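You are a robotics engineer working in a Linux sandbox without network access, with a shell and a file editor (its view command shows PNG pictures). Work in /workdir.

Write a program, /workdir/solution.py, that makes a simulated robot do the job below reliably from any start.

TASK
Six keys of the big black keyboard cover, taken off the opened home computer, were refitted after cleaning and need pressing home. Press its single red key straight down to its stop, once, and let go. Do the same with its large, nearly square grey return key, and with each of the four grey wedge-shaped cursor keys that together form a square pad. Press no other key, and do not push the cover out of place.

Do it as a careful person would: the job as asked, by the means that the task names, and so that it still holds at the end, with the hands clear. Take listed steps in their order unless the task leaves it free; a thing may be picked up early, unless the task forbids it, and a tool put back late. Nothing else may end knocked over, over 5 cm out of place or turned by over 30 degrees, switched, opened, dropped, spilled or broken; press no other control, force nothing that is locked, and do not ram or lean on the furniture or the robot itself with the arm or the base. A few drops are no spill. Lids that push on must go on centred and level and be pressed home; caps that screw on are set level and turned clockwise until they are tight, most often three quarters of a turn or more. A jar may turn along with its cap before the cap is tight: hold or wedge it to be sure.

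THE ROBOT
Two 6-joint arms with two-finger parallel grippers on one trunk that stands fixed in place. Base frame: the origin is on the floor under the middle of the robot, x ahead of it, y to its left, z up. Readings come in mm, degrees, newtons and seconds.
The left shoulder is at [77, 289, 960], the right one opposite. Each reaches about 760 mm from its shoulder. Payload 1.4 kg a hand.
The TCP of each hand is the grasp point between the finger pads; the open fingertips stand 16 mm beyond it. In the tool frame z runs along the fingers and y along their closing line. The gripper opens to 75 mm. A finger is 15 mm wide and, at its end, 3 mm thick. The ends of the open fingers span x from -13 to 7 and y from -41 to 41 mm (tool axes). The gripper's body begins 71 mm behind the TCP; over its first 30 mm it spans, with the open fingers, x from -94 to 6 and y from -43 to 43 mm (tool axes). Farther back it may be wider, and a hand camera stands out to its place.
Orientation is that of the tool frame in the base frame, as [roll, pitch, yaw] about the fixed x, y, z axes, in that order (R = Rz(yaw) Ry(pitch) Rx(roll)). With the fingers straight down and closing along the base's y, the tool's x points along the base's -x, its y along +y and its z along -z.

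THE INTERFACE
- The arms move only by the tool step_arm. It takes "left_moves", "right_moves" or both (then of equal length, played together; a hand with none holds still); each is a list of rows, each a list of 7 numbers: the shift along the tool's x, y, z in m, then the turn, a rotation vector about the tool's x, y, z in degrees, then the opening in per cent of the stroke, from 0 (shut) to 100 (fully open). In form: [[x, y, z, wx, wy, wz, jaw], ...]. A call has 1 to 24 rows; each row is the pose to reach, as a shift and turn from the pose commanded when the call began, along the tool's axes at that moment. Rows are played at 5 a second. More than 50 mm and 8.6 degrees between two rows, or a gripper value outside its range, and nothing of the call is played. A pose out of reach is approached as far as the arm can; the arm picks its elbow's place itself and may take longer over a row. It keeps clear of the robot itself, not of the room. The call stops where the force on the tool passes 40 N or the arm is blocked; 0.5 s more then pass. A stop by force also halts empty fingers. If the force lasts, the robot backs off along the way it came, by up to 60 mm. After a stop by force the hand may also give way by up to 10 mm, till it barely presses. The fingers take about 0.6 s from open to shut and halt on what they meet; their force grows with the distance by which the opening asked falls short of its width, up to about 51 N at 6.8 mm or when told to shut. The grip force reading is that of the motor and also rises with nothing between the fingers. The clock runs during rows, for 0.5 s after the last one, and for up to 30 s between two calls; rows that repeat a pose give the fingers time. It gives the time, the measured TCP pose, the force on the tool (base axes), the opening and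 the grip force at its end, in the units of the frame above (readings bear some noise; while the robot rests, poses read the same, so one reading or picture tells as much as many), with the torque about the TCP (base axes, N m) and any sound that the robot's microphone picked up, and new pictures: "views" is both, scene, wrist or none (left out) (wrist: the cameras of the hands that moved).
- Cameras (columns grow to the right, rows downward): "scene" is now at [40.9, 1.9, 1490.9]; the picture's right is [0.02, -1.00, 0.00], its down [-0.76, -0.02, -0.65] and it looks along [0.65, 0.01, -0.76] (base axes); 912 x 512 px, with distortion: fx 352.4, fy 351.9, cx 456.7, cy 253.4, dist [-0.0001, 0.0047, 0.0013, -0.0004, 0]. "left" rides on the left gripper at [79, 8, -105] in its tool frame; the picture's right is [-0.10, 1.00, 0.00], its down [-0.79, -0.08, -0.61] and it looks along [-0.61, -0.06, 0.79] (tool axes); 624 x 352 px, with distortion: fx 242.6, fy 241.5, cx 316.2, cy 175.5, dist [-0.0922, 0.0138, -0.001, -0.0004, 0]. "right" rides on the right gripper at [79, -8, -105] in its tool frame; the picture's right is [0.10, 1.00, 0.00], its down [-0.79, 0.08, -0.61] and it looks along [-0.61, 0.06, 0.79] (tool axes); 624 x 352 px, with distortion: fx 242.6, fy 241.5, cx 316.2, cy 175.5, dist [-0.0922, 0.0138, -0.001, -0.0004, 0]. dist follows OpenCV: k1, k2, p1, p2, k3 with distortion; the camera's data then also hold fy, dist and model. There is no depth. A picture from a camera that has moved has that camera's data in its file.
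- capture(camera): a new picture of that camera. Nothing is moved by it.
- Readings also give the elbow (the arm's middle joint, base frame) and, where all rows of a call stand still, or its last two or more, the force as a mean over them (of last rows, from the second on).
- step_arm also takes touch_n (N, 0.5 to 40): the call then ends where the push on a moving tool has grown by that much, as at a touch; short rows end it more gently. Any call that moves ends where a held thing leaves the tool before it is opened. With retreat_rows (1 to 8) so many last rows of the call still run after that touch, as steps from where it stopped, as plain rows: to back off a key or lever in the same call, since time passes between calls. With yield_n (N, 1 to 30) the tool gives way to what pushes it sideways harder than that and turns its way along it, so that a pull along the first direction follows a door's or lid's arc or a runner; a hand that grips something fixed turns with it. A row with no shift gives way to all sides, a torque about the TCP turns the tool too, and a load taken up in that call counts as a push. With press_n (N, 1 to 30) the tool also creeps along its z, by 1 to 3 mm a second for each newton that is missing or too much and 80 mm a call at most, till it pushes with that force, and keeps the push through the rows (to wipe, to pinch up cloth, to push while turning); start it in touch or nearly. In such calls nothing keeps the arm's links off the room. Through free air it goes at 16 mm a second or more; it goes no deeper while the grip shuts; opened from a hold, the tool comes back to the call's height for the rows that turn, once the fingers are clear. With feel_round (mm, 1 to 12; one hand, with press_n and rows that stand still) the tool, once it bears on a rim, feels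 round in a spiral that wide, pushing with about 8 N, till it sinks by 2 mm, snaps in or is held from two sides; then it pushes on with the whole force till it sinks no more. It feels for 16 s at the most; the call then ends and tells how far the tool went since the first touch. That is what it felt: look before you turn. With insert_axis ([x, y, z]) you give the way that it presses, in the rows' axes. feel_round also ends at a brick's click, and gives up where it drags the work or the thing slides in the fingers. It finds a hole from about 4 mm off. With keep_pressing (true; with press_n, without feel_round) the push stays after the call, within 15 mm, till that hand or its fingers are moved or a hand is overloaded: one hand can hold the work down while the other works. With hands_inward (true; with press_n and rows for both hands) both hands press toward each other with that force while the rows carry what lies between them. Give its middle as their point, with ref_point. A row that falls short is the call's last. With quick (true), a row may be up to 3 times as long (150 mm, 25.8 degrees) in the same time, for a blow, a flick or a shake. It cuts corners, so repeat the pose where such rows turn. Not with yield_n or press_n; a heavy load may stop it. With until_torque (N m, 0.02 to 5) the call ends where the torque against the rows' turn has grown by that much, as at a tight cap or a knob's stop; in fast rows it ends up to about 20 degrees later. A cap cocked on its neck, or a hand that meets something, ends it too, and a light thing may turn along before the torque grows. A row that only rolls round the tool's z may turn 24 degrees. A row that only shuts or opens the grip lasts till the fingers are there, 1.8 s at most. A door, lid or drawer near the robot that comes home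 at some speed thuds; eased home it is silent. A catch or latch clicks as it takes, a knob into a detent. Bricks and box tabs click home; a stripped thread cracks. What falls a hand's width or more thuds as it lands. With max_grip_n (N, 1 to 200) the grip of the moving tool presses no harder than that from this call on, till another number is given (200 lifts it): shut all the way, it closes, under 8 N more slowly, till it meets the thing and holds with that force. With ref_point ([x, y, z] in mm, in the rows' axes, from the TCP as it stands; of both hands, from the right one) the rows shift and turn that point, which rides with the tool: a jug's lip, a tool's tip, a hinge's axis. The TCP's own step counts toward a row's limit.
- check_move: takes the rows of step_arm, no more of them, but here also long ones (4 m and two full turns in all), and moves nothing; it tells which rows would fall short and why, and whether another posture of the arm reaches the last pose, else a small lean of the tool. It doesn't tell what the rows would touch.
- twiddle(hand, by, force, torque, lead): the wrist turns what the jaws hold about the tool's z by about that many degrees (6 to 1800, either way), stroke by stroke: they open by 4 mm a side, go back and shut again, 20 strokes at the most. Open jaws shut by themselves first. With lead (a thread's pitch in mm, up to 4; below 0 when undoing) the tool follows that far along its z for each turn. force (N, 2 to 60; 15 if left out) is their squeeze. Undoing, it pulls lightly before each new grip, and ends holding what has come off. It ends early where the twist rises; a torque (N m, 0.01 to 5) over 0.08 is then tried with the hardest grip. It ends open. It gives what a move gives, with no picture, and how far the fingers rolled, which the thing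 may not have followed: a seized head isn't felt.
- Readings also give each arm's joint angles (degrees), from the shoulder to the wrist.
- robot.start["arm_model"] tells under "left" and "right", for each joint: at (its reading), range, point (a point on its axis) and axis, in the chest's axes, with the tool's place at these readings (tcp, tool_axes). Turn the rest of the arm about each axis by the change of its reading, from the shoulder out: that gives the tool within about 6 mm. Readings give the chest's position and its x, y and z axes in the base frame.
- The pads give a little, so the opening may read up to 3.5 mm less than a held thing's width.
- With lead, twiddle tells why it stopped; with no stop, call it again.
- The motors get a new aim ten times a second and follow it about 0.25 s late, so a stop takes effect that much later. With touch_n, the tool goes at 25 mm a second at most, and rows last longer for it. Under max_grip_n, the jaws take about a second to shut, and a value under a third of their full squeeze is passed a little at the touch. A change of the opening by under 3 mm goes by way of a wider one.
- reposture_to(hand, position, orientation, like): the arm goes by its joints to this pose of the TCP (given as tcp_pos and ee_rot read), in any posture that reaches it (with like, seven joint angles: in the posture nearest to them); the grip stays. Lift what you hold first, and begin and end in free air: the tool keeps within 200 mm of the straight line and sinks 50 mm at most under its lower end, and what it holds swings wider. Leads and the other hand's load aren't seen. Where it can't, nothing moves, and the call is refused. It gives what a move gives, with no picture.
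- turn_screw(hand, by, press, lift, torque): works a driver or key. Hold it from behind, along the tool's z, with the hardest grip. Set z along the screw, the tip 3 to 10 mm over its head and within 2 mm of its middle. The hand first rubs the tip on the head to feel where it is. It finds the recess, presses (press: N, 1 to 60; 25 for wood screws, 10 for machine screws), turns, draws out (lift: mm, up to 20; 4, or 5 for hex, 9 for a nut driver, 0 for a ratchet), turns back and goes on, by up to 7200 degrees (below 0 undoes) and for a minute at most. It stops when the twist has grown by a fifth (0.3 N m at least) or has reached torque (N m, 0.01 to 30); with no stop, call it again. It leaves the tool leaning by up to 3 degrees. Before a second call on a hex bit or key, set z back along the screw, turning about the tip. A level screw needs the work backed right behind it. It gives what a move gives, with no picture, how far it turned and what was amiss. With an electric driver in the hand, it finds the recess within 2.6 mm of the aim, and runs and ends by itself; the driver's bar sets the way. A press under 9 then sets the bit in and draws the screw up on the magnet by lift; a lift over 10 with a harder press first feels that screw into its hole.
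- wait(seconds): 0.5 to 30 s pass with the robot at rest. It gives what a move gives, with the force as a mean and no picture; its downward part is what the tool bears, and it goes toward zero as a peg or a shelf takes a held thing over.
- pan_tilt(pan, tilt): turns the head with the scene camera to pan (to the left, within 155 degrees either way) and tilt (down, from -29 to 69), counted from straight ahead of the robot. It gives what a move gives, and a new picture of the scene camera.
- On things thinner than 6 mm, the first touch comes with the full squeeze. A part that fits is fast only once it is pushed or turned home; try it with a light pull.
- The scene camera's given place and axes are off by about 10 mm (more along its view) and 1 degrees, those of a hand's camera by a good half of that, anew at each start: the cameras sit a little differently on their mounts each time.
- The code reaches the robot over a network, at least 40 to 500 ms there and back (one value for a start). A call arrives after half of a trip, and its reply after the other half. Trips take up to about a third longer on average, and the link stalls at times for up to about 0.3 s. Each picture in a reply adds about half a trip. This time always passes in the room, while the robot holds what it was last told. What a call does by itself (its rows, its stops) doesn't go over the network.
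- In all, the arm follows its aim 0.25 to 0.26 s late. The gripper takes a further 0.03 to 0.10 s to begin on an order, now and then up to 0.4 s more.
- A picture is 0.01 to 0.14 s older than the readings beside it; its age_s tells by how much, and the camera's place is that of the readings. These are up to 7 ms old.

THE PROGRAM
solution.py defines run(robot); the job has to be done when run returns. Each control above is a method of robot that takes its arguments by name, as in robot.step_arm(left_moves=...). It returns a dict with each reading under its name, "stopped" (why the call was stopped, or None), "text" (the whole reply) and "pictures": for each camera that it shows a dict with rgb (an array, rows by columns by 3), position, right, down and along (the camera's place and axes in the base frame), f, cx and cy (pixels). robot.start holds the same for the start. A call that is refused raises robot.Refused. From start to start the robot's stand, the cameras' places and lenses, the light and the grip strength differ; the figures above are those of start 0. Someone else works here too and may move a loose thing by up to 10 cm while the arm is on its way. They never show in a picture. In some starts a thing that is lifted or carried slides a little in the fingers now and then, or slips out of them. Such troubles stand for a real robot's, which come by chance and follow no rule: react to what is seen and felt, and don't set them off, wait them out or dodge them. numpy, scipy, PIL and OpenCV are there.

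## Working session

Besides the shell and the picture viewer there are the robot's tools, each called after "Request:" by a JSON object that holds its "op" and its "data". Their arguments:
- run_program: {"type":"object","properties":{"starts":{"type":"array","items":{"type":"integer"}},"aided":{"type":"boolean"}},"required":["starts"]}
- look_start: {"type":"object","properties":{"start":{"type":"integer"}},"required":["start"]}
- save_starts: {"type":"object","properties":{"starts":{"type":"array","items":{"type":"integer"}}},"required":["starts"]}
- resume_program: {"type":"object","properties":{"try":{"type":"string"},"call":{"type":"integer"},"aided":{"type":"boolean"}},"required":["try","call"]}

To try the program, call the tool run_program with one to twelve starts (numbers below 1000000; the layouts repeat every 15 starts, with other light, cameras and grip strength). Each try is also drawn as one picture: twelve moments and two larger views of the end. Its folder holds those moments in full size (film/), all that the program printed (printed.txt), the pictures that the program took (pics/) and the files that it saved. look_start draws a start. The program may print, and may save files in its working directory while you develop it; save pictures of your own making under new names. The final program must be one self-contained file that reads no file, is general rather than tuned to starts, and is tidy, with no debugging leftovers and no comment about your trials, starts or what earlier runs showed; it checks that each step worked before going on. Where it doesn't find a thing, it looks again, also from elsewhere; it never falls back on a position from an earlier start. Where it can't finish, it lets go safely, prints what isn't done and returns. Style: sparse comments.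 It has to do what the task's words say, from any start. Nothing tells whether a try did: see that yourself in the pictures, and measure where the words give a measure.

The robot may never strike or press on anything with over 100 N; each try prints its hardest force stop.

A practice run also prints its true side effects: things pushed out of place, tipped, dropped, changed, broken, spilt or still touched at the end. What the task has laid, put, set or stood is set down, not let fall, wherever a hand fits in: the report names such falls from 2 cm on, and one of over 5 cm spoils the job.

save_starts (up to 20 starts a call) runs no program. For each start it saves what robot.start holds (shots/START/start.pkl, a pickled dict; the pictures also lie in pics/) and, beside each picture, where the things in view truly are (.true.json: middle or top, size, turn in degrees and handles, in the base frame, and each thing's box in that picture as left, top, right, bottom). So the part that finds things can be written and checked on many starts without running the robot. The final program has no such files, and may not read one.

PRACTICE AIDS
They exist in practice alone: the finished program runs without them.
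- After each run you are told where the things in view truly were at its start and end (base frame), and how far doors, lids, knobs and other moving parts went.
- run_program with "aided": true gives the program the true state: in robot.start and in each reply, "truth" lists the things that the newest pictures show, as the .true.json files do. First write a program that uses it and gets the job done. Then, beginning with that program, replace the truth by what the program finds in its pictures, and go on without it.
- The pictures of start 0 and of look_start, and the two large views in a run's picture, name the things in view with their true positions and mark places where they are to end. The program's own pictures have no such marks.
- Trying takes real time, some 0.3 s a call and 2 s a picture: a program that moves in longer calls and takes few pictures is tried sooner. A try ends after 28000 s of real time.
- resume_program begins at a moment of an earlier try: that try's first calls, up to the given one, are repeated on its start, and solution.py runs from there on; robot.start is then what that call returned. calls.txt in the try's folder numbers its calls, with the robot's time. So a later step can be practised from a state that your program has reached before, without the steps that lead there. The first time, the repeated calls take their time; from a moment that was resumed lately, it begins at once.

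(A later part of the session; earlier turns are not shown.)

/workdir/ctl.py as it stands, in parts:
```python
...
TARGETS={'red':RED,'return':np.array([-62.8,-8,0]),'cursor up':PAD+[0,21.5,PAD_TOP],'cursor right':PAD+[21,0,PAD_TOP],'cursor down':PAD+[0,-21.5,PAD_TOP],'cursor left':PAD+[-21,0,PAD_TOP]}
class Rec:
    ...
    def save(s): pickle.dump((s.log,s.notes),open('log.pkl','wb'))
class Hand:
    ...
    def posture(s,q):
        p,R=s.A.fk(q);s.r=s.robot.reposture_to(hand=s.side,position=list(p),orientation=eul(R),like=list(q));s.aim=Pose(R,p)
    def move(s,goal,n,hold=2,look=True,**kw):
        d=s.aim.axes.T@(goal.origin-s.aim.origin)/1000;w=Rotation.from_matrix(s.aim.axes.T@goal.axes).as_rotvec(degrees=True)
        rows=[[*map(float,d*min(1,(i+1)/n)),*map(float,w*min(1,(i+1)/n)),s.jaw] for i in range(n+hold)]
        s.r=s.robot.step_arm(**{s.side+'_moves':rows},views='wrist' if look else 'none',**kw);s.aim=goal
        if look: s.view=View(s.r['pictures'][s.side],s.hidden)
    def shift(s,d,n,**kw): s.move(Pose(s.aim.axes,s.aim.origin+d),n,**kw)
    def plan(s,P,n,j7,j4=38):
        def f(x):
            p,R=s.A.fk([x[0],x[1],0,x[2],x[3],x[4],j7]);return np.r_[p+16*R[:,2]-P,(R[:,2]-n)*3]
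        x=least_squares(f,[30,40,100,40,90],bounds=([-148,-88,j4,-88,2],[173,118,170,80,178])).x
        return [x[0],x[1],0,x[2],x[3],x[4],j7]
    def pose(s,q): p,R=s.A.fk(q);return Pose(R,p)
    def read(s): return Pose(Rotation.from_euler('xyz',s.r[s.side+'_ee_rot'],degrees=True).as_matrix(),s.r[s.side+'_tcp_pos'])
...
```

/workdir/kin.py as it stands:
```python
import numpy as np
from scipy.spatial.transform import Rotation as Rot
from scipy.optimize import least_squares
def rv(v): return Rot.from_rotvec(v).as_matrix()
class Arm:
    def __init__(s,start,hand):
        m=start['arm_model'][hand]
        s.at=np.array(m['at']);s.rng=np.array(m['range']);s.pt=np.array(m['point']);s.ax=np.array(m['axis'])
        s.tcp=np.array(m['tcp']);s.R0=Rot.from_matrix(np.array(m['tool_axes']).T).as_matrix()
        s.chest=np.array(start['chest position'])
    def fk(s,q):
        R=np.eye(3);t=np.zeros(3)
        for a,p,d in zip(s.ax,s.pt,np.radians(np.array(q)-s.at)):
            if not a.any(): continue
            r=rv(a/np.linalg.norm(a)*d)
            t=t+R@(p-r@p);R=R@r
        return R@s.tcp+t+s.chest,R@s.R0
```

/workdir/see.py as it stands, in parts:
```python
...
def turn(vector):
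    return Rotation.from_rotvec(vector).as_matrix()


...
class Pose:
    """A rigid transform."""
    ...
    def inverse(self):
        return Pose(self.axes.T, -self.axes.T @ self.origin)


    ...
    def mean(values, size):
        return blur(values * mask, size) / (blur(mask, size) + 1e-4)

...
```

View /workdir/v/a.png

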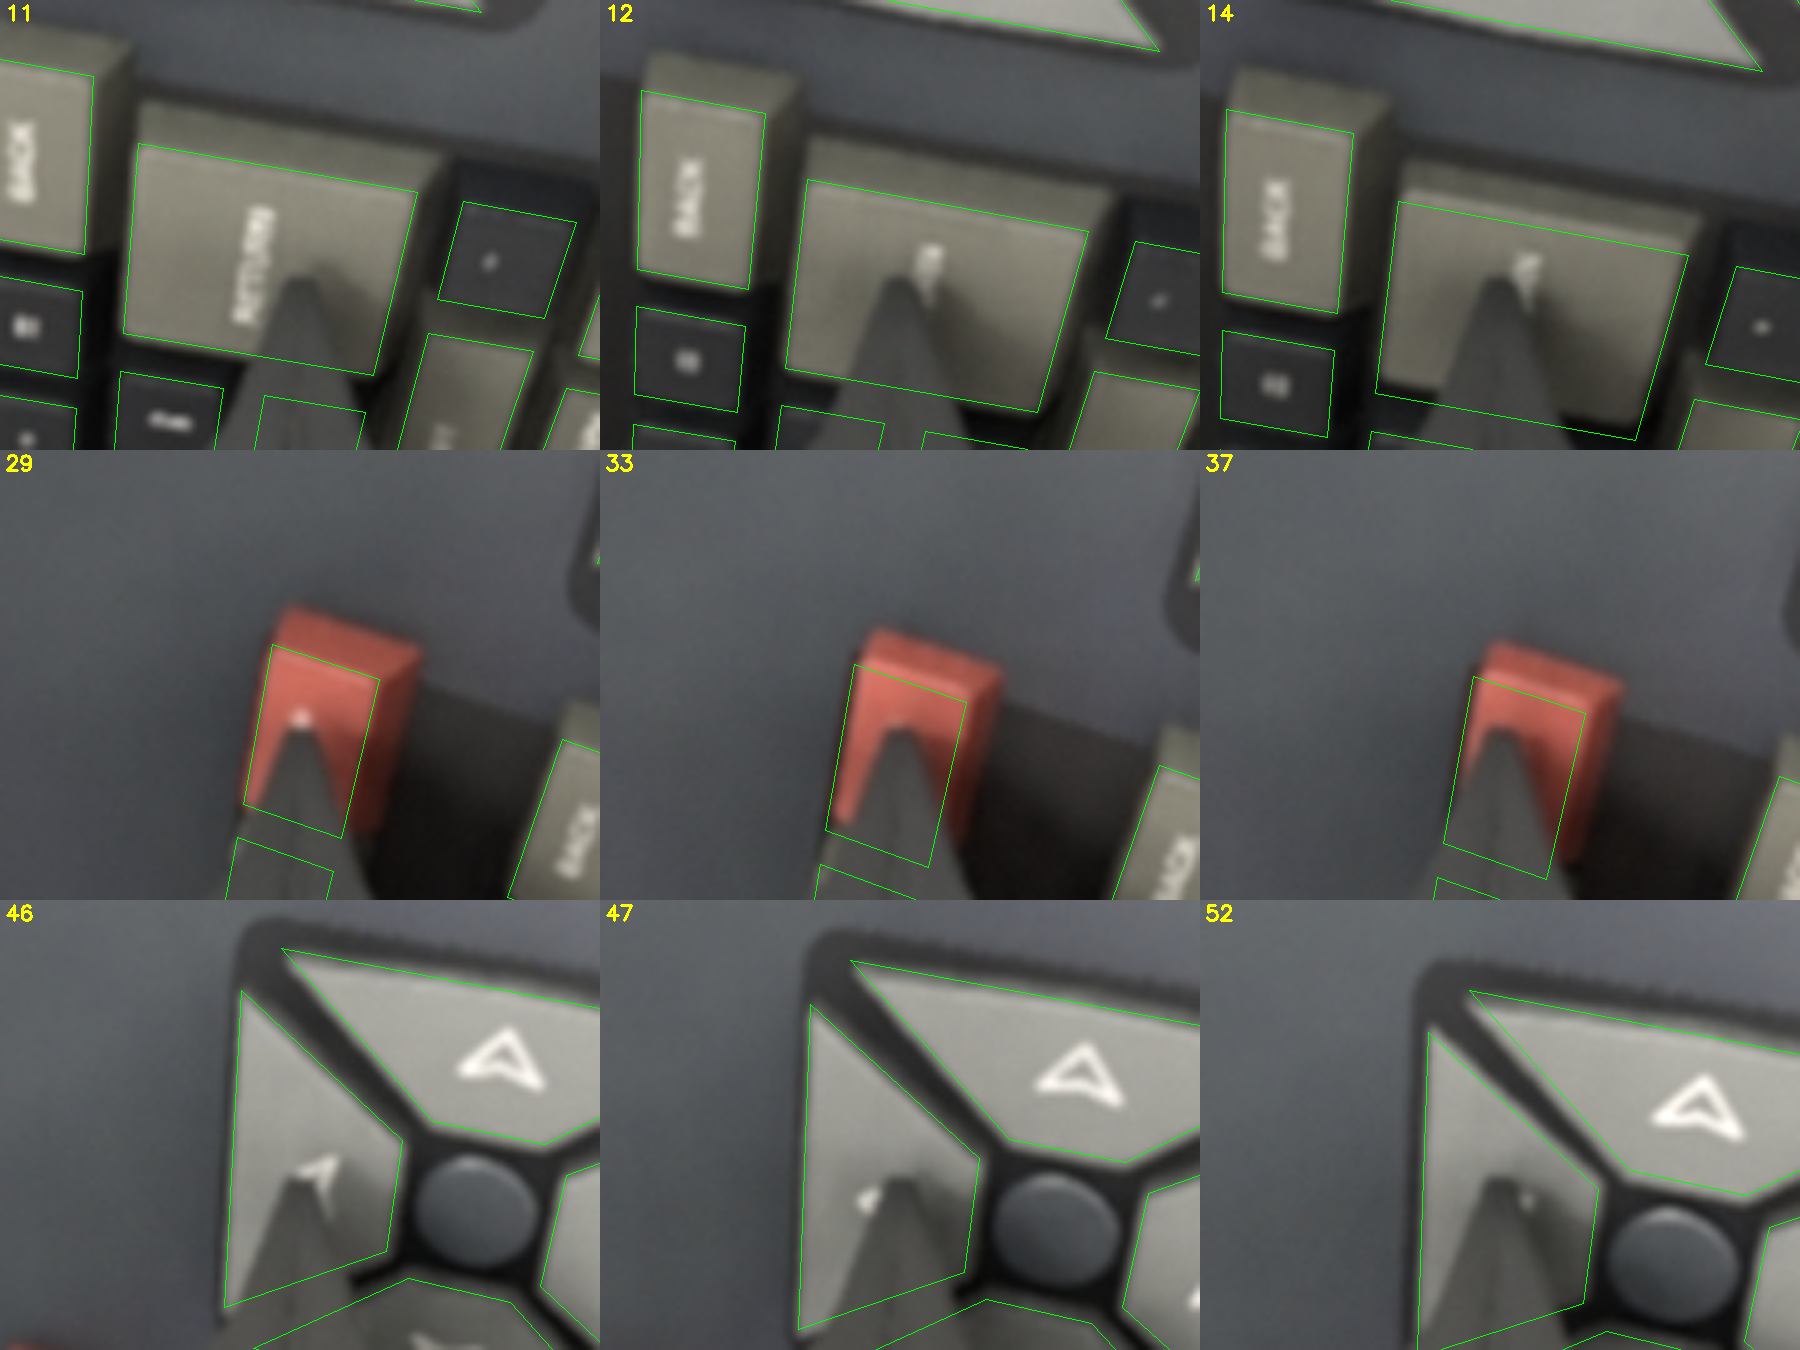

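```bash
cd /workdir; cat > solution.py <<'E'
import sys; sys.path.insert(0,'/workdir')
from ctl import *
from dev import N
def run(robot):
    S=robot.start;robot=Rec(robot)
    T={t['name']:np.array(t['centre']) for t in S['truth']}
    O,RB,K=pickle.load(open('/workdir/kb.pkl','rb'))
    k=[k for k in K if 'computer %s key'%k in T][0]
    B=Pose(RB,T['computer %s key'%k]-RB@K[k]+[0,0,65])
    for h,y in(('left',450),('right',-450)): robot.reposture_to(hand=h,position=[270,y,1020],orientation=[180,0,180])
    H=Hand(robot,'right');n=-RB[:,2];tip=np.array([0,0,16.])
    at=lambda:B.inverse()(H.read()(tip))
    def solve(q,d,free):
        P=H.pose(q)(tip)+RB@d;q=np.array(q,float)
        def f(x):
            q[free]=x;return H.pose(q)(tip)-P
        f(least_squares(f,q[free]).x);return q
    H.posture(H.plan(B(np.array([-30,20,80])),n,-105));H.move(H.aim,1,look=False)
    res={}
    for mode in('cart','fix','fix1','fixlong'):
      for name,T in TARGETS.items():
        q=H.plan(B(T),n,-105,j4=36)
        if mode=='cart': P=H.pose(q);H.move(Pose(P.axes,P.origin-n*35),5,look=False)
        else: q=solve(q,np.array([0,0,35]),[0,1,4]);H.move(H.pose(q),5,look=False)
        tr=[at()-T]
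        def step(d,rows):
            nonlocal q
            if mode=='cart': H.shift(RB@d,rows,look=False)
            else: q=solve(q,d,[0,1,4]);H.move(H.pose(q),rows,look=False)
            tr.append(at()-T)
        step(np.array([0,0,-15]),4)
        if mode=='fixlong':
            e=tr[-1];step(np.array([-e[0],-e[1],10-e[2]]),6)
            e=tr[-1];step(np.array([-e[0]*.7,-e[1]*.7,-e[2]]),6)
            step(np.array([0,0,-4]),3)
        else:
          g=1 if mode=='fix1' else .5
          while tr[-1][2]>-3:
            e=tr[-1];step(np.array([-g*e[0],-g*e[1],-4]),2)
        print(mode,name.ljust(13),' '.join('%.1f,%.1f@%.0f'%tuple(e) for e in tr))
        if mode=='cart': H.shift(-n*50,4,look=False)
        else: q[1]-=5;H.move(H.pose(q),4,look=False)
    robot.save()
E
```

```text
(no output)
```

Request:
{"op": "run_program", "data": {"starts": [0,1], "aided": true}}

```text
start 0: the program ran to its end; ended at 410 s after 238 calls; force stops 0; side effects: none; picture: runs/008_start0/film.png
truly, at the start (base frame, mm): computer second stop key middle [669.0, -13.0, 802.0], slid to -0.0 (shut 0.0, open 4.0); computer return key middle [619.0, -52.0, 790.0], slid to -0.0 (shut 0.0, open 4.0); computer cursor up key middle [685.0, -75.0, 793.0], slid to -0.0 (shut 0.0, open 4.0); computer cursor right key middle [685.0, -106.0, 789.0], slid to -0.0 (shut 0.0, open 4.0); computer cursor down key middle [654.0, -106.0, 785.0], slid to -0.0 (shut 0.0, open 4.0); computer cursor left key middle [654.0, -75.0, 789.0], slid to -0.0 (shut 0.0, open 4.0); computer second shift key middle [415.0, 108.0, 784.0], slid to -0.0 (shut 0.0, open 4.0); computer ctrl key middle [425.0, 125.0, 788.0], slid to -0.0 (shut 0.0, open 4.0); computer tab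 key middle [438.0, 138.0, 791.0], slid to -0.0 (shut 0.0, open 4.0); computer letter a key middle [443.0, 106.0, 788.0], slid to -0.0 (shut 0.0, open 4.0); computer letter z key middle [437.0, 86.0, 784.0], slid to -0.0 (shut 0.0, open 4.0); computer caps key middle [429.0, 68.0, 780.0], slid to -0.0 (shut 0.0, open 4.0); computer letter q key middle [457.0, 120.0, 791.0], slid to -0.0 (shut 0.0, open 4.0); computer esc key middle [458.0, 145.0, 795.0], slid to -0.0 (shut 0.0, open 4.0); computer letter s key middle [457.0, 93.0, 788.0], slid to -0.0 (shut 0.0, open 4.0); computer letter x key middle [451.0, 73.0, 784.0], slid to -0.0 (shut 0.0, open 4.0)
truly, at the end (base frame, mm): computer second stop key middle [669.0, -13.0, 802.0], slid to -0.0 (shut 0.0, open 4.0); computer return key middle [619.0, -52.0, 790.0], slid to -0.0 (shut 0.0, open 4.0); computer cursor up key middle [685.0, -75.0, 793.0], slid to -0.0 (shut 0.0, open 4.0); computer cursor right key middle [685.0, -106.0, 789.0], slid to -0.0 (shut 0.0, open 4.0); computer cursor down key middle [654.0, -106.0, 785.0], slid to -0.0 (shut 0.0, open 4.0); computer cursor left key middle [654.0, -75.0, 789.0], slid to -0.0 (shut 0.0, open 4.0); computer back key middle [645.0, -38.0, 795.0], slid to -0.0 (shut 0.0, open 4.0); computer equals key middle [628.0, -22.0, 795.0], slid to -0.0 (shut 0.0, open 4.0); computer tilde key middle [604.0, -77.0, 784.0], slid to -0.0 (shut 0.0, open 4.0); computer close-bracket key middle [606.0, -27.0, 791.0], slid to -0.0 (shut 0.0, open 4.0); computer select key middle [589.0, -89.0, 780.0], slid to -0.0 (shut 0.0, open 4.0); computer backslash key middle [593.0, -40.0, 788.0], slid to -0.0 (shut 0.0, open 4.0); computer del key middle [649.0, 7.0, 802.0], slid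 to -0.0 (shut 0.0, open 4.0); computer minus key middle [614.0, -8.0, 795.0], slid to -0.0 (shut 0.0, open 4.0); computer shift key middle [582.0, -55.0, 784.0], slid to -0.0 (shut 0.0, open 4.0); computer open-bracket key middle [593.0, -14.0, 791.0], slid to -0.0 (shut 0.0, open 4.0)
truly, parts that move: computer second stop key slides from 0 (shut) to 4 (open) mm: -0 at the start, -0 to -0 on the way, -0 at the end; computer return key slides from 0 (shut) to 4 (open) mm: -0 at the start, -0 to -0 on the way, -0 at the end; computer cursor up key slides from 0 (shut) to 4 (open) mm: -0 at the start, -0 to -0 on the way, -0 at the end; computer cursor right key slides from 0 (shut) to 4 (open) mm: -0 at the start, -0 to -0 on the way, -0 at the end; computer cursor down key slides from 0 (shut) to 4 (open) mm: -0 at the start, -0 to -0 on the way, -0 at the end; computer cursor left key slides from 0 (shut) to 4 (open) mm: -0 at the start, -0 to -0 on the way, -0 at the end; computer second shift key slides from 0 (shut) to 4 (open) mm: -0 at the start, -0 to -0 on the way, -0 at the end; computer ctrl key slides from 0 (shut) to 4 (open) mm: -0 at the start, -0 to -0 on the way, -0 at the end
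1.5@-7
cart cursor right  -1.9,-0.1@33 -1.0,1.3@27 -0.6,0.8@23 -0.2,1.1@20 0.1,0.6@16 -0.2,0.5@11 0.2,1.4@10 0.4,-0.3@4 -0.2,0.3@1 0.1,-1.1@-5
cart cursor down   2.4,-1.2@33 2.4,1.0@27 0.8,-0.9@19 -0.1,-0.2@16 0.3,1.5@16 -0.2,-0.3@9 -0.3,0.5@7 0.1,1.1@5 0.7,1.9@2 -0.5,-1.7@-7
cart cursor left   0.8,-0.9@38 1.3,1.5@27 0.4,-0.9@19 0.1,1.5@20 -0.3,0.2@15 0.5,1.5@13 0.3,0.4@8 0.3,0.4@5 -0.1,-0.7@-1 -0.2,-0.1@-4
fix red           1.0,-1.5@39 2.0,1.1@28 1.6,0.8@24 -0.2,0.1@18 -0.4,-0.4@15 -0.2,0.9@13 -0.0,0.3@7 0.0,-0.4@3 -0.1,0.4@1 0.0,0.1@-3
fix return        -2.9,-0.4@31 -1.8,2.1@25 -1.1,3.3@25 0.0,-0.0@17 0.1,0.7@17 0.2,-1.1@10 0.3,-0.9@7 1.0,1.3@4 0.6,-1.0@-3 0.6,0.4@-4
fix cursor up     -1.5,2.8@45 -0.2,2.4@30 -0.5,0.5@22 -0.1,0.8@21 -0.1,-0.0@16 0.2,0.6@11 0.3,0.2@9 0.0,0.3@2 1.1,0.6@1 0.0,-0.1@-4
fix cursor right  -1.4,-2.5@27 -0.4,1.9@29 -0.0,1.3@23 0.4,2.6@22 0.3,-0.1@14 -0.5,-1.4@10 -0.3,-1.1@6 0.4,-0.2@2 0.5,0.4@-1 1.0,2.0@-2 0.3,0.3@-8
fix cursor down   1.7,-2.7@25 2.1,1.1@27 0.8,-0.7@19 0.9,-0.3@17 1.1,0.8@14 0.7,-0.0@10 0.3,1.2@9 0.0,1.1@5 -0.8,-0.9@-3
fix cursor left   2.4,-0.5@36 1.6,1.9@29 1.1,0.5@22 -0.7,-0.6@16 0.4,1.2@16 -0.1,-0.3@10 -0.5,-0.0@7 -0.0,0.8@5 0.1,-1.0@-1 0.2,0.6@-4
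fix1 red           1.5,-0.9@35 1.7,1.3@27 0.7,-0.1@23 0.2,-0.1@21 -0.2,-1.2@14 -0.1,-0.2@9 -0.1,0.3@7 0.3,1.7@5 -0.6,-2.0@-4
fix1 return        -2.7,1.1@29 -1.6,2.3@25 -1.0,0.6@21 -0.1,-0.2@18 0.1,-0.6@14 0.5,0.7@12 0.8,0.0@6 0.7,0.7@5 0.3,-0.3@-1 -0.0,0.1@-4
fix1 cursor up     -2.0,-0.3@41 0.1,1.9@26 -0.4,0.5@23 -0.4,-0.2@18 0.2,-1.0@12 0.2,-0.4@10 0.1,-0.4@6 -0.4,-0.4@2 1.0,1.3@-3
fix1 cursor right  -1.7,1.2@34 -0.6,3.2@29 -0.9,-1.1@21 0.3,0.9@19 -0.2,-0.3@14 0.1,-0.2@12 0.2,-0.9@8 0.3,-0.9@1 0.5,-0.1@-1 0.4,0.8@-5
fix1 cursor down   1.4,-3.5@28 2.1,0.9@27 0.1,-2.0@19 0.4,2.6@18 -0.9,-1.6@11 -0.1,0.4@8 -0.5,0.5@5 0.2,0.2@2 0.4,1.0@0 -0.3,-1.1@-6
fix1 cursor left   1.1,-2.2@28 1.6,0.1@24 0.3,1.1@23 -0.5,-0.6@18 -0.2,-0.7@11 -0.2,0.4@10 0.1,1.1@8 -0.2,-0.1@2 -0.1,0.2@-1 0.3,1.2@-3 0.1,-0.6@-9
fixlong red           0.6,-2.9@32 1.8,1.3@30 0.8,0.2@10 -0.2,0.5@0 -0.5,-0.4@-6
fixlong return        -2.6,-1.4@28 -1.7,2.9@25 -0.2,0.7@13 0.5,-1.0@-1 0.5,-1.0@-4
fixlong cursor up     -1.1,1.4@43 0.1,1.6@25 0.1,0.9@13 0.6,-1.3@-3 0.1,-1.5@-6
fixlong cursor right  -1.4,-0.1@32 -0.2,3.3@29 -0.2,-0.7@7 -0.4,-0.4@3 0.3,-0.6@-1
fixlong cursor down   1.2,-2.4@27 1.0,-1.6@22 1.2,2.0@13 0.0,0.8@2 0.6,2.4@1
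fixlong cursor left   1.7,-1.6@32 1.6,0.5@26 0.0,1.2@12 -0.1,0.9@1 -0.1,-0.5@-6

start 1: the program ran to its end; ended at 377 s after 238 calls; force stops 0; side effects: none; picture: runs/008_start1/film.png
truly, at the start (base frame, mm): computer second stop key middle [619.0, 87.0, 802.0], slid to -0.0 (shut 0.0, open 4.0); computer return key middle [569.0, 48.0, 790.0], slid to -0.0 (shut 0.0, open 4.0); computer cursor up key middle [635.0, 25.0, 793.0], slid to -0.0 (shut 0.0, open 4.0); computer cursor right key middle [635.0, -5.0, 789.0], slid to -0.0 (shut 0.0, open 4.0); computer cursor down key middle [605.0, -6.0, 785.0], slid to -0.0 (shut 0.0, open 4.0); computer cursor left key middle [604.0, 25.0, 789.0], slid to -0.0 (shut 0.0, open 4.0); computer second shift key middle [365.0, 208.0, 784.0], slid to -0.0 (shut 0.0, open 4.0); computer caps key middle [379.0, 168.0, 780.0], slid to -0.0 (shut 0.0, open 4.0); computer ctrl key middle [375.0, 225.0, 788.0], slid to -0.0 (shut 0.0, open 4.0); computer letter z key middle [387.0, 187.0, 784.0], slid to -0.0 (shut 0.0, open 4.0); computer letter a key middle [393.0, 207.0, 788.0], slid to -0.0 (shut 0.0, open 4.0); computer letter x key middle [401.0, 173.0, 784.0], slid to -0.0 (shut 0.0, open 4.0); computer code key middle [396.0, 152.0, 780.0], slid to -0.0 (shut 0.0, open 4.0); computer tab key middle [388.0, 238.0, 791.0], slid to -0.0 (shut 0.0, open 4.0); computer letter s key middle [407.0, 193.0, 788.0], slid to -0.0 (shut 0.0, open 4.0); computer letter q key middle [407.0, 220.0, 791.0], slid to -0.0 (shut 0.0, open 4.0)
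truly, at the end (base frame, mm): computer second stop key middle [619.0, 87.0, 802.0], slid to -0.0 (shut 0.0, open 4.0); computer return key middle [569.0, 48.0, 790.0], slid to -0.0 (shut 0.0, open 4.0); computer cursor up key middle [635.0, 25.0, 793.0], slid to -0.0 (shut 0.0, open 4.0); computer cursor right key middle [635.0, -5.0, 789.0], slid to -0.0 (shut 0.0, open 4.0); computer cursor down key middle [605.0, -6.0, 785.0], slid to -0.0 (shut 0.0, open 4.0); computer cursor left key middle [604.0, 25.0, 789.0], slid to -0.0 (shut 0.0, open 4.0); computer back key middle [595.0, 62.0, 795.0], slid to -0.0 (shut 0.0, open 4.0); computer equals key middle [578.0, 78.0, 795.0], slid to -0.0 (shut 0.0, open 4.0); computer tilde key middle [554.0, 23.0, 784.0], slid to -0.0 (shut 0.0, open 4.0); computer close-bracket key middle [556.0, 73.0, 791.0], slid to -0.0 (shut 0.0, open 4.0); computer del key middle [599.0, 107.0, 802.0], slid to -0.0 (shut 0.0, open 4.0); computer minus key middle [564.0, 92.0, 795.0], slid to -0.0 (shut 0.0, open 4.0); computer backslash key middle [543.0, 60.0, 788.0], slid to -0.0 (shut 0.0, open 4.0); computer select key middle [539.0, 11.0, 780.0], slid to -0.0 (shut 0.0, open 4.0); computer shift key middle [532.0, 45.0, 784.0], slid to -0.0 (shut 0.0, open 4.0); computer open-bracket key middle [543.0, 87.0, 791.0], slid to -0.0 (shut 0.0, open 4.0)
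truly, parts that move: computer second stop key slides from 0 (shut) to 4 (open) mm: -0 at the start, -0 to -0 on the way, -0 at the end; computer return key slides from 0 (shut) to 4 (open) mm: -0 at the start, -0 to -0 on the way, -0 at the end; computer cursor up key slides from 0 (shut) to 4 (open) mm: -0 at the start, -0 to -0 on the way, -0 at the end; computer cursor right key slides from 0 (shut) to 4 (open) mm: -0 at the start, -0 to -0 on the way, -0 at the end; computer cursor down key slides from 0 (shut) to 4 (open) mm: -0 at the start, -0 to -0 on the way, -0 at the end; computer cursor left key slides from 0 (shut) to 4 (open) mm: -0 at the start, -0 to -0 on the way, -0 at the end; computer second shift key slides from 0 (shut) to 4 (open) mm: -0 at the start, -0 to -0 on the way, -0 at the end; computer caps key slides from 0 (shut) to 4 (open) mm: -0 at the start, -0 to -0 on the way, -0 at the end
.4@-6
cart cursor right  -1.0,1.7@40 -0.6,1.4@26 -0.7,-1.5@18 -0.0,-0.3@18 0.1,1.7@16 0.3,2.9@14 -0.3,-2.0@2 0.2,0.0@3 0.4,-0.7@-1 0.4,-0.0@-5
cart cursor down   1.5,-2.1@28 1.2,0.8@25 0.1,-1.1@17 0.0,-0.9@15 -0.4,1.5@15 -0.4,1.2@12 -0.1,1.9@8 -0.2,-0.7@1 -0.1,-1.0@-3 -0.2,0.1@-6
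cart cursor left   2.1,0.1@38 1.4,1.4@26 0.5,0.3@22 0.1,-2.2@13 -0.6,-1.9@13 0.4,1.3@9 0.1,2.7@9 -0.4,-2.4@-4
fix red           1.4,-1.9@37 1.8,0.1@27 1.8,0.1@24 1.2,1.7@22 0.0,0.1@15 0.0,-0.6@12 -0.3,1.2@11 -0.2,-1.0@4 -0.6,-1.0@-1 -0.0,-1.1@-7
fix return        0.9,-2.4@26 0.5,-0.9@22 0.1,-0.4@21 0.6,1.3@17 0.7,2.6@17 0.6,1.6@13 -0.1,-0.5@6 -0.3,-0.9@2 -0.2,-0.3@-2 -0.1,1.1@-3
fix cursor up     -0.6,1.6@41 -0.5,2.0@30 -0.8,0.5@22 -0.1,0.9@21 0.3,1.3@18 -0.1,-0.6@11 0.0,-0.1@10 0.1,-1.5@4 -0.0,-0.9@-2 0.5,-0.6@-6
fix cursor right  -1.5,-1.1@31 -1.2,0.9@26 -0.6,1.1@23 0.1,1.0@18 0.1,-0.6@14 0.3,-0.7@11 0.1,-0.4@6 0.2,-0.0@2 0.6,2.8@3 0.5,-0.9@-5
fix cursor down   0.9,-4.2@29 1.4,0.3@27 1.2,2.1@26 -0.1,-0.1@18 0.1,0.3@15 0.0,0.9@11 0.3,0.3@7 0.1,-0.1@2 0.1,0.6@1 -0.2,0.2@-4
fix cursor left   0.4,-1.9@31 0.9,2.7@29 0.8,-0.8@21 0.7,-0.5@20 0.8,0.5@17 -0.2,0.6@14 0.3,0.6@7 0.2,-0.4@2 -0.1,-0.2@-0 0.5,0.8@-2 0.4,1.3@-5
fix1 red           2.2,-1.5@35 1.2,-0.4@28 1.0,-0.1@23 0.1,1.9@22 0.2,-2.0@12 -0.2,1.9@11 -0.4,-0.5@6 -0.3,-0.6@2 0.3,1.0@-1 -0.2,1.9@-3 -0.4,-0.8@-8
fix1 return        0.3,-5.6@23 0.5,-0.3@25 0.3,1.0@21 -0.1,0.7@18 -0.1,0.4@15 0.3,0.7@11 0.2,-0.5@6 -0.2,0.9@6 -0.1,-0.8@-2 0.1,-2.0@-5
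fix1 cursor up     -1.3,0.5@43 -0.7,1.5@27 0.3,0.7@22 0.2,0.1@19 0.5,-0.0@17 0.3,1.1@16 -0.1,-1.3@5 0.4,0.5@3 0.5,1.3@2 -0.7,-3.9@-9
fix1 cursor right  -1.2,-2.6@26 -1.0,-0.2@21 0.2,0.9@21 0.5,2.1@20 -0.0,-1.4@14 0.6,0.3@10 0.1,0.1@8 0.5,-0.0@3 -0.2,0.9@2 -0.1,-0.9@-5
fix1 cursor down   2.2,-2.3@30 1.7,1.4@28 0.9,0.9@23 0.1,-2.7@14 -0.0,3.1@15 -0.9,-2.8@6 0.1,1.4@5 0.1,-0.6@2 0.0,1.4@-2 -0.4,-0.9@-7
fix1 cursor left   1.5,-2.6@28 2.1,0.4@25 0.5,0.3@22 -0.8,0.9@18 -0.4,1.7@18 0.3,-1.1@10 -0.3,-2.0@7 0.2,1.0@1 -0.3,-0.7@-4
fixlong red           2.4,0.5@41 2.2,1.0@29 1.1,-1.0@8 -0.6,0.2@1 -0.2,1.1@-3
fixlong return        0.7,-5.4@23 1.3,-0.7@23 1.2,0.1@13 -0.7,1.4@-0 -0.1,3.3@-3
fixlong cursor up     -0.3,2.8@43 -0.0,2.1@28 0.6,-0.2@11 1.4,0.8@1 0.8,0.6@-3
fixlong cursor right  -1.1,0.3@30 -0.9,-0.8@21 0.5,2.6@18 0.9,1.2@-1 1.3,1.6@-6
fixlong cursor down   2.1,-1.1@29 1.6,0.2@24 1.6,3.3@16 -0.4,-2.9@-6 -0.3,-2.3@-6
fixlong cursor left   0.6,-2.8@29 1.1,0.3@26 1.7,1.9@13 0.9,0.0@-2 1.0,1.1@-3
```

```bash
cd /workdir; cat > t14.py <<'E'
import pickle,sys
from ctl import *
np.set_printoptions(precision=2)
L,notes=pickle.load(open(f'runs/{sys.argv[1]}/log.pkl','rb'));S=L[0][2]
h='right'
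A=Arm(S,h);idx=[0,1,3,4,5,6]
def ik(P,q0):
    def f(x):
        q=np.zeros(7);q[idx]=x;a,b=A.fk(q);return np.r_[a-P.origin,Rotation.from_matrix(b@P.axes.T).as_rotvec()*200]
    return least_squares(f,np.array(q0)[idx]).x
O,RB,K=pickle.load(open('kb.pkl','rb'));t0=0
for i,(fn,k,r) in enumerate(L[1:],1):
    if k.get('hand')==h: aim=Pose(Rotation.from_euler('xyz',k['orientation'],degrees=True).as_matrix(),k['position'])
    elif h+'_moves' in k: row=np.array(k[h+'_moves'][-1]);aim=aim@Pose(turn(np.radians(row[3:6])),row[:3]*1000)
    else: continue
    if int(sys.argv[2])<=i<int(sys.argv[3]):
        q=np.array(r[h+'_joint angles']);qc=ik(aim,q)
        print(i,'%.2f'%(r['clock']-t0),'qc',qc[1:4].round(1),'q',q[[1,3,4]],'err',(q[idx]-qc)[1:4].round(1),'lag',(RB.T@(r[h+'_tcp_pos']-aim.origin)).round(1),'F',(RB.T@r[h+'_ft_force']).round(1),r[h+'_moment'])
    t0=r['clock']
print(L[int(sys.argv[2])][2]['text'])
E
python t14.py 008_start1 72 122
```

```text
72 1.40 qc [65.4 36.  41.7] q [64.7 36.  42. ] err [-0.7 -0.   0.3] lag [2.6 0.1 7.5] F [ 0.3  5.  -0.4] [-0.09, 0.08, 0.01]
73 1.40 qc [65.9 36.  41.3] q [64.9 36.1 41.5] err [-1.   0.1  0.2] lag [ 3.   1.6 10.3] F [0.5 1.1 2.1] [-0.03, -0.02, -0.02]
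74 1.40 qc [66.2 36.  41.2] q [65.  37.2 40.5] err [-1.2  1.2 -0.7] lag [2.4 0.9 7.4] F [ 0.4  1.4 -0.2] [-0.03, 0.02, -0.02]
75 1.40 qc [66.7 36.  40.8] q [65.3 37.4 40.2] err [-1.4  1.4 -0.6] lag [2.4 0.3 8.1] F [-0.1 -5.7  0.9] [-0.02, 0.07, -0.03]
76 1.40 qc [67.2 36.  40.3] q [65.5 37.4 39.5] err [-1.7  1.4 -0.8] lag [ 2.1  1.7 11.1] F [-0.6 -1.1  2.7] [-0.02, 0.03, -0.02]
77 1.40 qc [67.6 36.  40. ] q [66.3 37.1 39.7] err [-1.3  1.1 -0.3] lag [2.  0.2 7.7] F [-0.6 -6.3  1.1] [0.03, 0.0, 0.02]
78 1.30 qc [68.  36.  39.4] q [66.9 36.8 39.5] err [-1.1  0.8  0.1] lag [ 1.5 -0.2  7.3] F [-1.7 -8.2  1.7] [-0.01, -0.02, -0.01]
79 1.40 qc [68.5 36.  38.8] q [68.  36.  39.3] err [-0.5 -0.   0.5] lag [ 1.8 -0.7  5.1] F [-1.1 -8.5  1.6] [0.04, -0.02, -0.01]
80 1.80 qc [63.5 36.  38.8] q [65.  35.6 39.1] err [ 1.5 -0.4  0.3] lag [  1.2  -4.2 -13.6] F [ 0.8  1.6 -1.7] [0.04, -0.02, 0.01]
81 2.20 qc [60.7 36.  61. ] q [61.2 36.8 60.2] err [ 0.5  0.8 -0.8] lag [ 1.  -2.3 -9.1] F [ 1.1  7.5 -1.3] [0.07, -0.01, -0.01]
82 1.80 qc [62.3 36.  59.8] q [61.3 37.8 58.7] err [-1.   1.8 -1.1] lag [ 0.5 -1.   1.7] F [0.4 2.6 0.7] [0.02, 0.05, 0.05]
83 1.30 qc [62.8 36.  59.3] q [61.4 37.8 58.6] err [-1.4  1.8 -0.7] lag [ 0.4 -1.   5. ] F [ 0.3 -7.1  0.9] [-0.02, 0.04, 0.04]
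84 1.40 qc [63.2 36.  58.9] q [62.6 36.2 59. ] err [-0.6  0.2  0.1] lag [1.  0.5 5.3] F [-1.1 -7.9  0.2] [0.04, -0.02, 0.01]
85 1.40 qc [63.7 36.  58.7] q [62.7 36.1 58.6] err [-1.   0.1 -0.1] lag [1.3 2.3 8.6] F [-0.1 -1.3  1.6] [0.01, 0.06, 0.0]
86 1.40 qc [64.1 36.  58.7] q [63.1 36.1 58.6] err [-1.   0.1 -0.1] lag [1.5 2.6 8.5] F [0.6 1.  1.7] [0.01, 0.01, 0.01]
87 1.40 qc [64.5 36.  58.5] q [63.8 36.2 58.4] err [-0.7  0.2 -0.1] lag [1.2 1.4 6.2] F [-0.4 -9.4  0.7] [0.05, -0.02, 0.04]
88 1.40 qc [64.9 36.  58. ] q [64.3 36.  58.3] err [-0.6 -0.   0.3] lag [0.9 0.8 6.4] F [ 0.2 -4.3  1.9] [0.02, 0.02, 0.02]
89 1.30 qc [65.4 36.  57.5] q [64.8 36.  57.8] err [-0.6 -0.   0.3] lag [0.9 0.9 6.5] F [-0.1 -1.   0.2] [-0.01, 0.05, 0.06]
90 1.40 qc [65.9 36.  57.1] q [64.9 36.1 57.2] err [-1.   0.1  0.1] lag [0.8 2.2 8.8] F [0.8 0.8 2.1] [-0.04, 0.05, 0.04]
91 1.80 qc [60.9 36.  57.1] q [61.7 36.2 57. ] err [ 0.8  0.2 -0.1] lag [ 0.8 -3.6 -9.6] F [-0.2  3.6 -1.8] [0.03, 0.03, 0.04]
92 2.10 qc [62.9 36.  49.2] q [62.7 35.3 49.8] err [-0.2 -0.7  0.6] lag [-0.7  1.5  6.3] F [ -3.2 -13.8   1.2] [0.07, -0.08, -0.03]
93 1.80 qc [64.6 36.  47.9] q [63.5 36.3 48. ] err [-1.1  0.3  0.1] lag [-0.5  1.9 10. ] F [-1.  -1.6  1.3] [-0.06, -0.01, -0.02]
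94 1.40 qc [65.  36.  47.8] q [64.3 36.3 47.8] err [-0.7  0.3  0. ] lag [-1.1  1.4  6. ] F [-2.1 -8.4  0.8] [0.04, -0.05, -0.01]
95 1.30 qc [65.4 36.  47.4] q [64.4 36.3 47.4] err [-1.   0.3 -0. ] lag [-0.8  2.   9.1] F [-0.3  1.9  2.1] [-0.07, 0.03, -0.02]
96 1.40 qc [65.8 36.  47.1] q [64.8 36.3 47. ] err [-1.   0.3 -0.1] lag [-0.4  2.8  9.7] F [0.4 1.  3.2] [-0.02, 0.01, -0.03]
97 1.40 qc [66.2 36.  46.9] q [65.2 36.8 46.5] err [-1.   0.8 -0.4] lag [-0.7  1.6  6.7] F [-0.5  2.1  0.1] [-0.01, 0.03, 0.03]
98 1.40 qc [66.7 36.  46.4] q [65.3 36.9 46.1] err [-1.4  0.9 -0.3] lag [-0.6  1.7  9.8] F [-0.7 -1.9  2.1] [-0.04, -0.01, 0.02]
99 1.30 qc [67.2 36.  46. ] q [65.9 36.9 45.9] err [-1.3  0.9 -0.1] lag [-0.5  0.3  7.8] F [-1.8 -6.8  1.2] [-0.02, 0.03, 0.01]
100 1.40 qc [67.6 36.  45.3] q [67.  36.1 45.7] err [-0.6  0.1  0.4] lag [-0.5  0.3  5.6] F [-2.3 -8.6  1.3] [-0.01, -0.01, -0.01]
101 1.40 qc [68.1 36.  44.8] q [67.6 35.8 45.5] err [-0.5 -0.2  0.7] lag [0.  0.2 5.6] F [-2.1 -8.7  1.5] [-0.03, -0.02, 0.02]
102 1.80 qc [63.1 36.  44.8] q [64.  36.2 45. ] err [0.9 0.2 0.2] lag [ -0.6  -5.  -11.2] F [ 0.   1.2 -1.1] [0.03, -0.03, -0.04]
103 2.00 qc [62.4 36.  53.1] q [63.3 35.  53.7] err [ 0.9 -1.   0.6] lag [-1.5 -1.  -3.6] F [-0.9 -3.  -1.1] [0.0, -0.04, -0.02]
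104 1.80 qc [64.1 36.  51.7] q [63.5 36.  52. ] err [-0.6 -0.   0.3] lag [-1.2  0.9  5.7] F [-2.  -8.2  1.2] [0.02, -0.03, 0.0]
105 1.40 qc [64.5 36.  51.4] q [63.7 36.3 51.4] err [-0.8  0.3 -0. ] lag [-1.2  1.4  6.7] F [0.1 2.1 1.4] [-0.02, 0.01, -0.01]
106 1.40 qc [64.9 36.  51.2] q [64.2 36.4 51. ] err [-0.7  0.4 -0.2] lag [-0.7  1.9  6.2] F [-2.7 -7.1  0.9] [-0.01, 0.01, -0.03]
107 1.40 qc [65.4 36.  50.9] q [64.4 36.8 50.6] err [-1.   0.8 -0.3] lag [-0.8  0.8  6.2] F [-1.5 -2.9  1. ] [-0.01, -0.01, -0.01]
108 1.30 qc [65.8 36.  50.5] q [64.9 36.5 50.5] err [-0.9  0.5  0. ] lag [-0.4  0.5  6.5] F [-1.9 -8.   1.8] [0.02, -0.02, 0.0]
109 1.40 qc [66.3 36.  50. ] q [65.5 36.2 50.3] err [-0.8  0.2  0.3] lag [-0.5  0.4  6.4] F [-2.3 -7.6  1.3] [0.0, -0.01, 0.03]
110 1.40 qc [66.7 36.  49.5] q [66.3 35.6 50.2] err [-0.4 -0.4  0.7] lag [-0.3  0.6  6.1] F [-1.4 -5.   1.2] [-0.05, 0.04, 0.02]
111 1.40 qc [67.2 36.  49.1] q [66.3 35.6 49.5] err [-0.9 -0.4  0.4] lag [ 0.1  3.3 10.5] F [0.9 1.1 1.8] [-0.02, 0.03, 0.01]
112 1.40 qc [67.6 36.  49.1] q [66.7 36.5 49. ] err [-0.9  0.5 -0.1] lag [0.3 1.  6.7] F [-2.  -9.   1.5] [-0.04, 0.0, -0.03]
113 1.70 qc [62.6 36.  49.1] q [63.2 35.6 49.5] err [ 0.6 -0.4  0.4] lag [-0.4 -2.3 -5. ] F [ 5.2 15.5 -2.4] [-0.06, 0.11, 0.02]
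114 2.30 qc [61.4 36.  60.1] q [61.7 36.7 59.9] err [ 0.3  0.7 -0.2] lag [ 1.  -4.  -5.7] F [ -2.5 -11.   -0.6] [0.04, -0.07, 0.01]
115 1.80 qc [63.1 36.  58.8] q [62.3 36.2 59. ] err [-0.8  0.2  0.2] lag [1.4 0.2 6.7] F [-2.3 -8.3  0.7] [0.0, -0.04, -0.01]
116 1.40 qc [63.5 36.  58.5] q [62.4 36.2 58.5] err [-1.1  0.2 -0. ] lag [ 1.8  2.  10. ] F [ 0.2 -0.7  2. ] [-0.05, 0.05, 0.02]
117 1.40 qc [63.9 36.  58.4] q [63.1 36.5 58.2] err [-0.8  0.5 -0.2] lag [1.1 0.9 6.2] F [-0.3  0.6  0.9] [-0.02, 0.02, 0.03]
118 1.30 qc [64.4 36.  58.1] q [63.5 36.4 57.9] err [-0.9  0.4 -0.2] lag [1.2 1.2 6.8] F [-1.6 -8.1  0.5] [0.02, -0.01, 0.05]
119 1.40 qc [64.8 36.  57.7] q [63.9 36.5 57.3] err [-0.9  0.5 -0.4] lag [1.2 1.9 6.7] F [ -2.2 -12.1   1.8] [-0.03, -0.07, 0.03]
120 1.40 qc [65.3 36.  57.4] q [64.3 36.5 57.2] err [-1.   0.5 -0.2] lag [1.5 1.8 7.4] F [-2.  -8.2  1.2] [0.03, -0.02, 0.01]
121 1.40 qc [65.7 36.  57.1] q [65.3 35.6 57.3] err [-0.4 -0.4  0.2] lag [1.5 1.6 5.9] F [-1.9 -7.8  1.4] [0.0, -0.04, -0.04]
clock: 110.0
left_tcp_pos: [270.8, 450.6, 1018.7]
left_ee_rot: [179.9, -0.2, -179.9]
left_ft_force: [0.7, -0.4, -1.0]
left_mean force: [0.73, 0.4, -0.21]
left_moment: [0.04, -0.02, 0.03]
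left_gripper_width: 75.1
left_grasp_force: 0.0
left_joint angles: [-30.5, 5.9, 0.0, 89.6, 84.6, 90.2, -30.4]
left_elbow: [100.9, 322.3, 1223.8]
right_tcp_pos: [610.9, 76.0, 900.7]
right_ee_rot: [-143.3, -7.3, -39.3]
right_ft_force: [3.7, 3.3, 0.6]
right_mean force: [-4.17, -3.75, 0.47]
right_moment: [-0.09, 0.08, 0.01]
right_gripper_width: 0.1
right_grasp_force: 40.4
right_joint angles: [37.4, 64.7, 0.0, 36.0, 42.0, 87.9, -105.0]
right_elbow: [267.2, -142.8, 1073.0]
right joints allow a turn about the tool's z of: [10.0, -10.0]
chest position: [0.2, 0.1, 959.8]
chest axes: [[1.0, 0.0, 0.0], [0.0, 1.0, 0.0], [0.0, 0.0, 1.0]]
head pan, tilt: [23.7, 53.7]
```

```bash
cd /workdir; cat > t15.py <<'E'
import pickle,sys
from ctl import *
np.set_printoptions(precision=2)
O,RB,K=pickle.load(open('kb.pkl','rb'));h='right'
from PIL import Image
im=np.full((700,1400,3),255,'u1')
for c,run in enumerate(('008_start0','008_start1')):
    L,_=pickle.load(open(f'runs/{run}/log.pkl','rb'));D=[];tip=np.array([0,0,16.])
    for i,(fn,k,r) in enumerate(L[1:],1):
        if k.get('hand')==h: aim=Pose(Rotation.from_euler('xyz',k['orientation'],degrees=True).as_matrix(),k['position']);continue
        elif h+'_moves' in k: row=np.array(k[h+'_moves'][-1]);old=aim;aim=aim@Pose(turn(np.radians(row[3:6])),row[:3]*1000)
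        else: continue
        d=RB.T@(aim(tip)-old(tip));P=Pose(Rotation.from_euler('xyz',r[h+'_ee_rot'],degrees=True).as_matrix(),r[h+'_tcp_pos'])
        lag=RB.T@(P(tip)-aim(tip));down=d[2]<0 and np.hypot(*d[:2])<6
        if down: D.append([i,*d,*lag,r[h+'_joint angles'][3]])
        cv2.circle(im,(int(350+700*c+lag[1]*20),int(350-lag[2]*20)),3,(255,0,0) if down and i<68 else (0,0,255) if down else (0,160,0),-1)
    cv2.line(im,(350+700*c,0),(350+700*c,700),(0,0,0));cv2.line(im,(0,350),(1400,350),(0,0,0))
    D=np.array(D)
    for nm,m in(('cart',D[:,0]<68),('fix',D[:,0]>68)):
        X=D[m];a=np.polyfit(X[:,6],X[:,5],1);print(run,nm,len(X),'mean',X[:,4:].mean(0),'sd',X[:,4:].std(0),'slope',a,'res',(X[:,5]-np.polyval(a,X[:,6])).std(),X[:,6].min(),X[:,6].max())
cv2.imwrite('v/a.png',im[...,::-1])
E
python t15.py
```

```text
008_start0 cart 52 mean [ 0.39  1.43  7.13 36.74] sd [1.72 1.02 2.15 1.43] slope [ 0.29 -0.62] res 0.8119620603922217 1.8684004918603283 10.90164009269001
008_start0 fix 133 mean [ 0.58  1.67  6.86 36.36] sd [1.38 1.06 1.69 0.67] slope [ 0.36 -0.83] res 0.8598449019268652 1.836166849155652 10.422371540578256
008_start1 cart 52 mean [ 0.65  1.19  6.7  36.49] sd [0.72 1.3  2.89 1.32] slope [ 0.38 -1.34] res 0.7021986006220309 0.23015053817305467 11.449985349128383
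008_start1 fix 133 mean [ 1.15  1.35  7.04 36.13] sd [1.09 1.09 2.06 0.61] slope [ 0.37 -1.23] res 0.7915983403949715 0.8575339861065981 11.857643236322753
```

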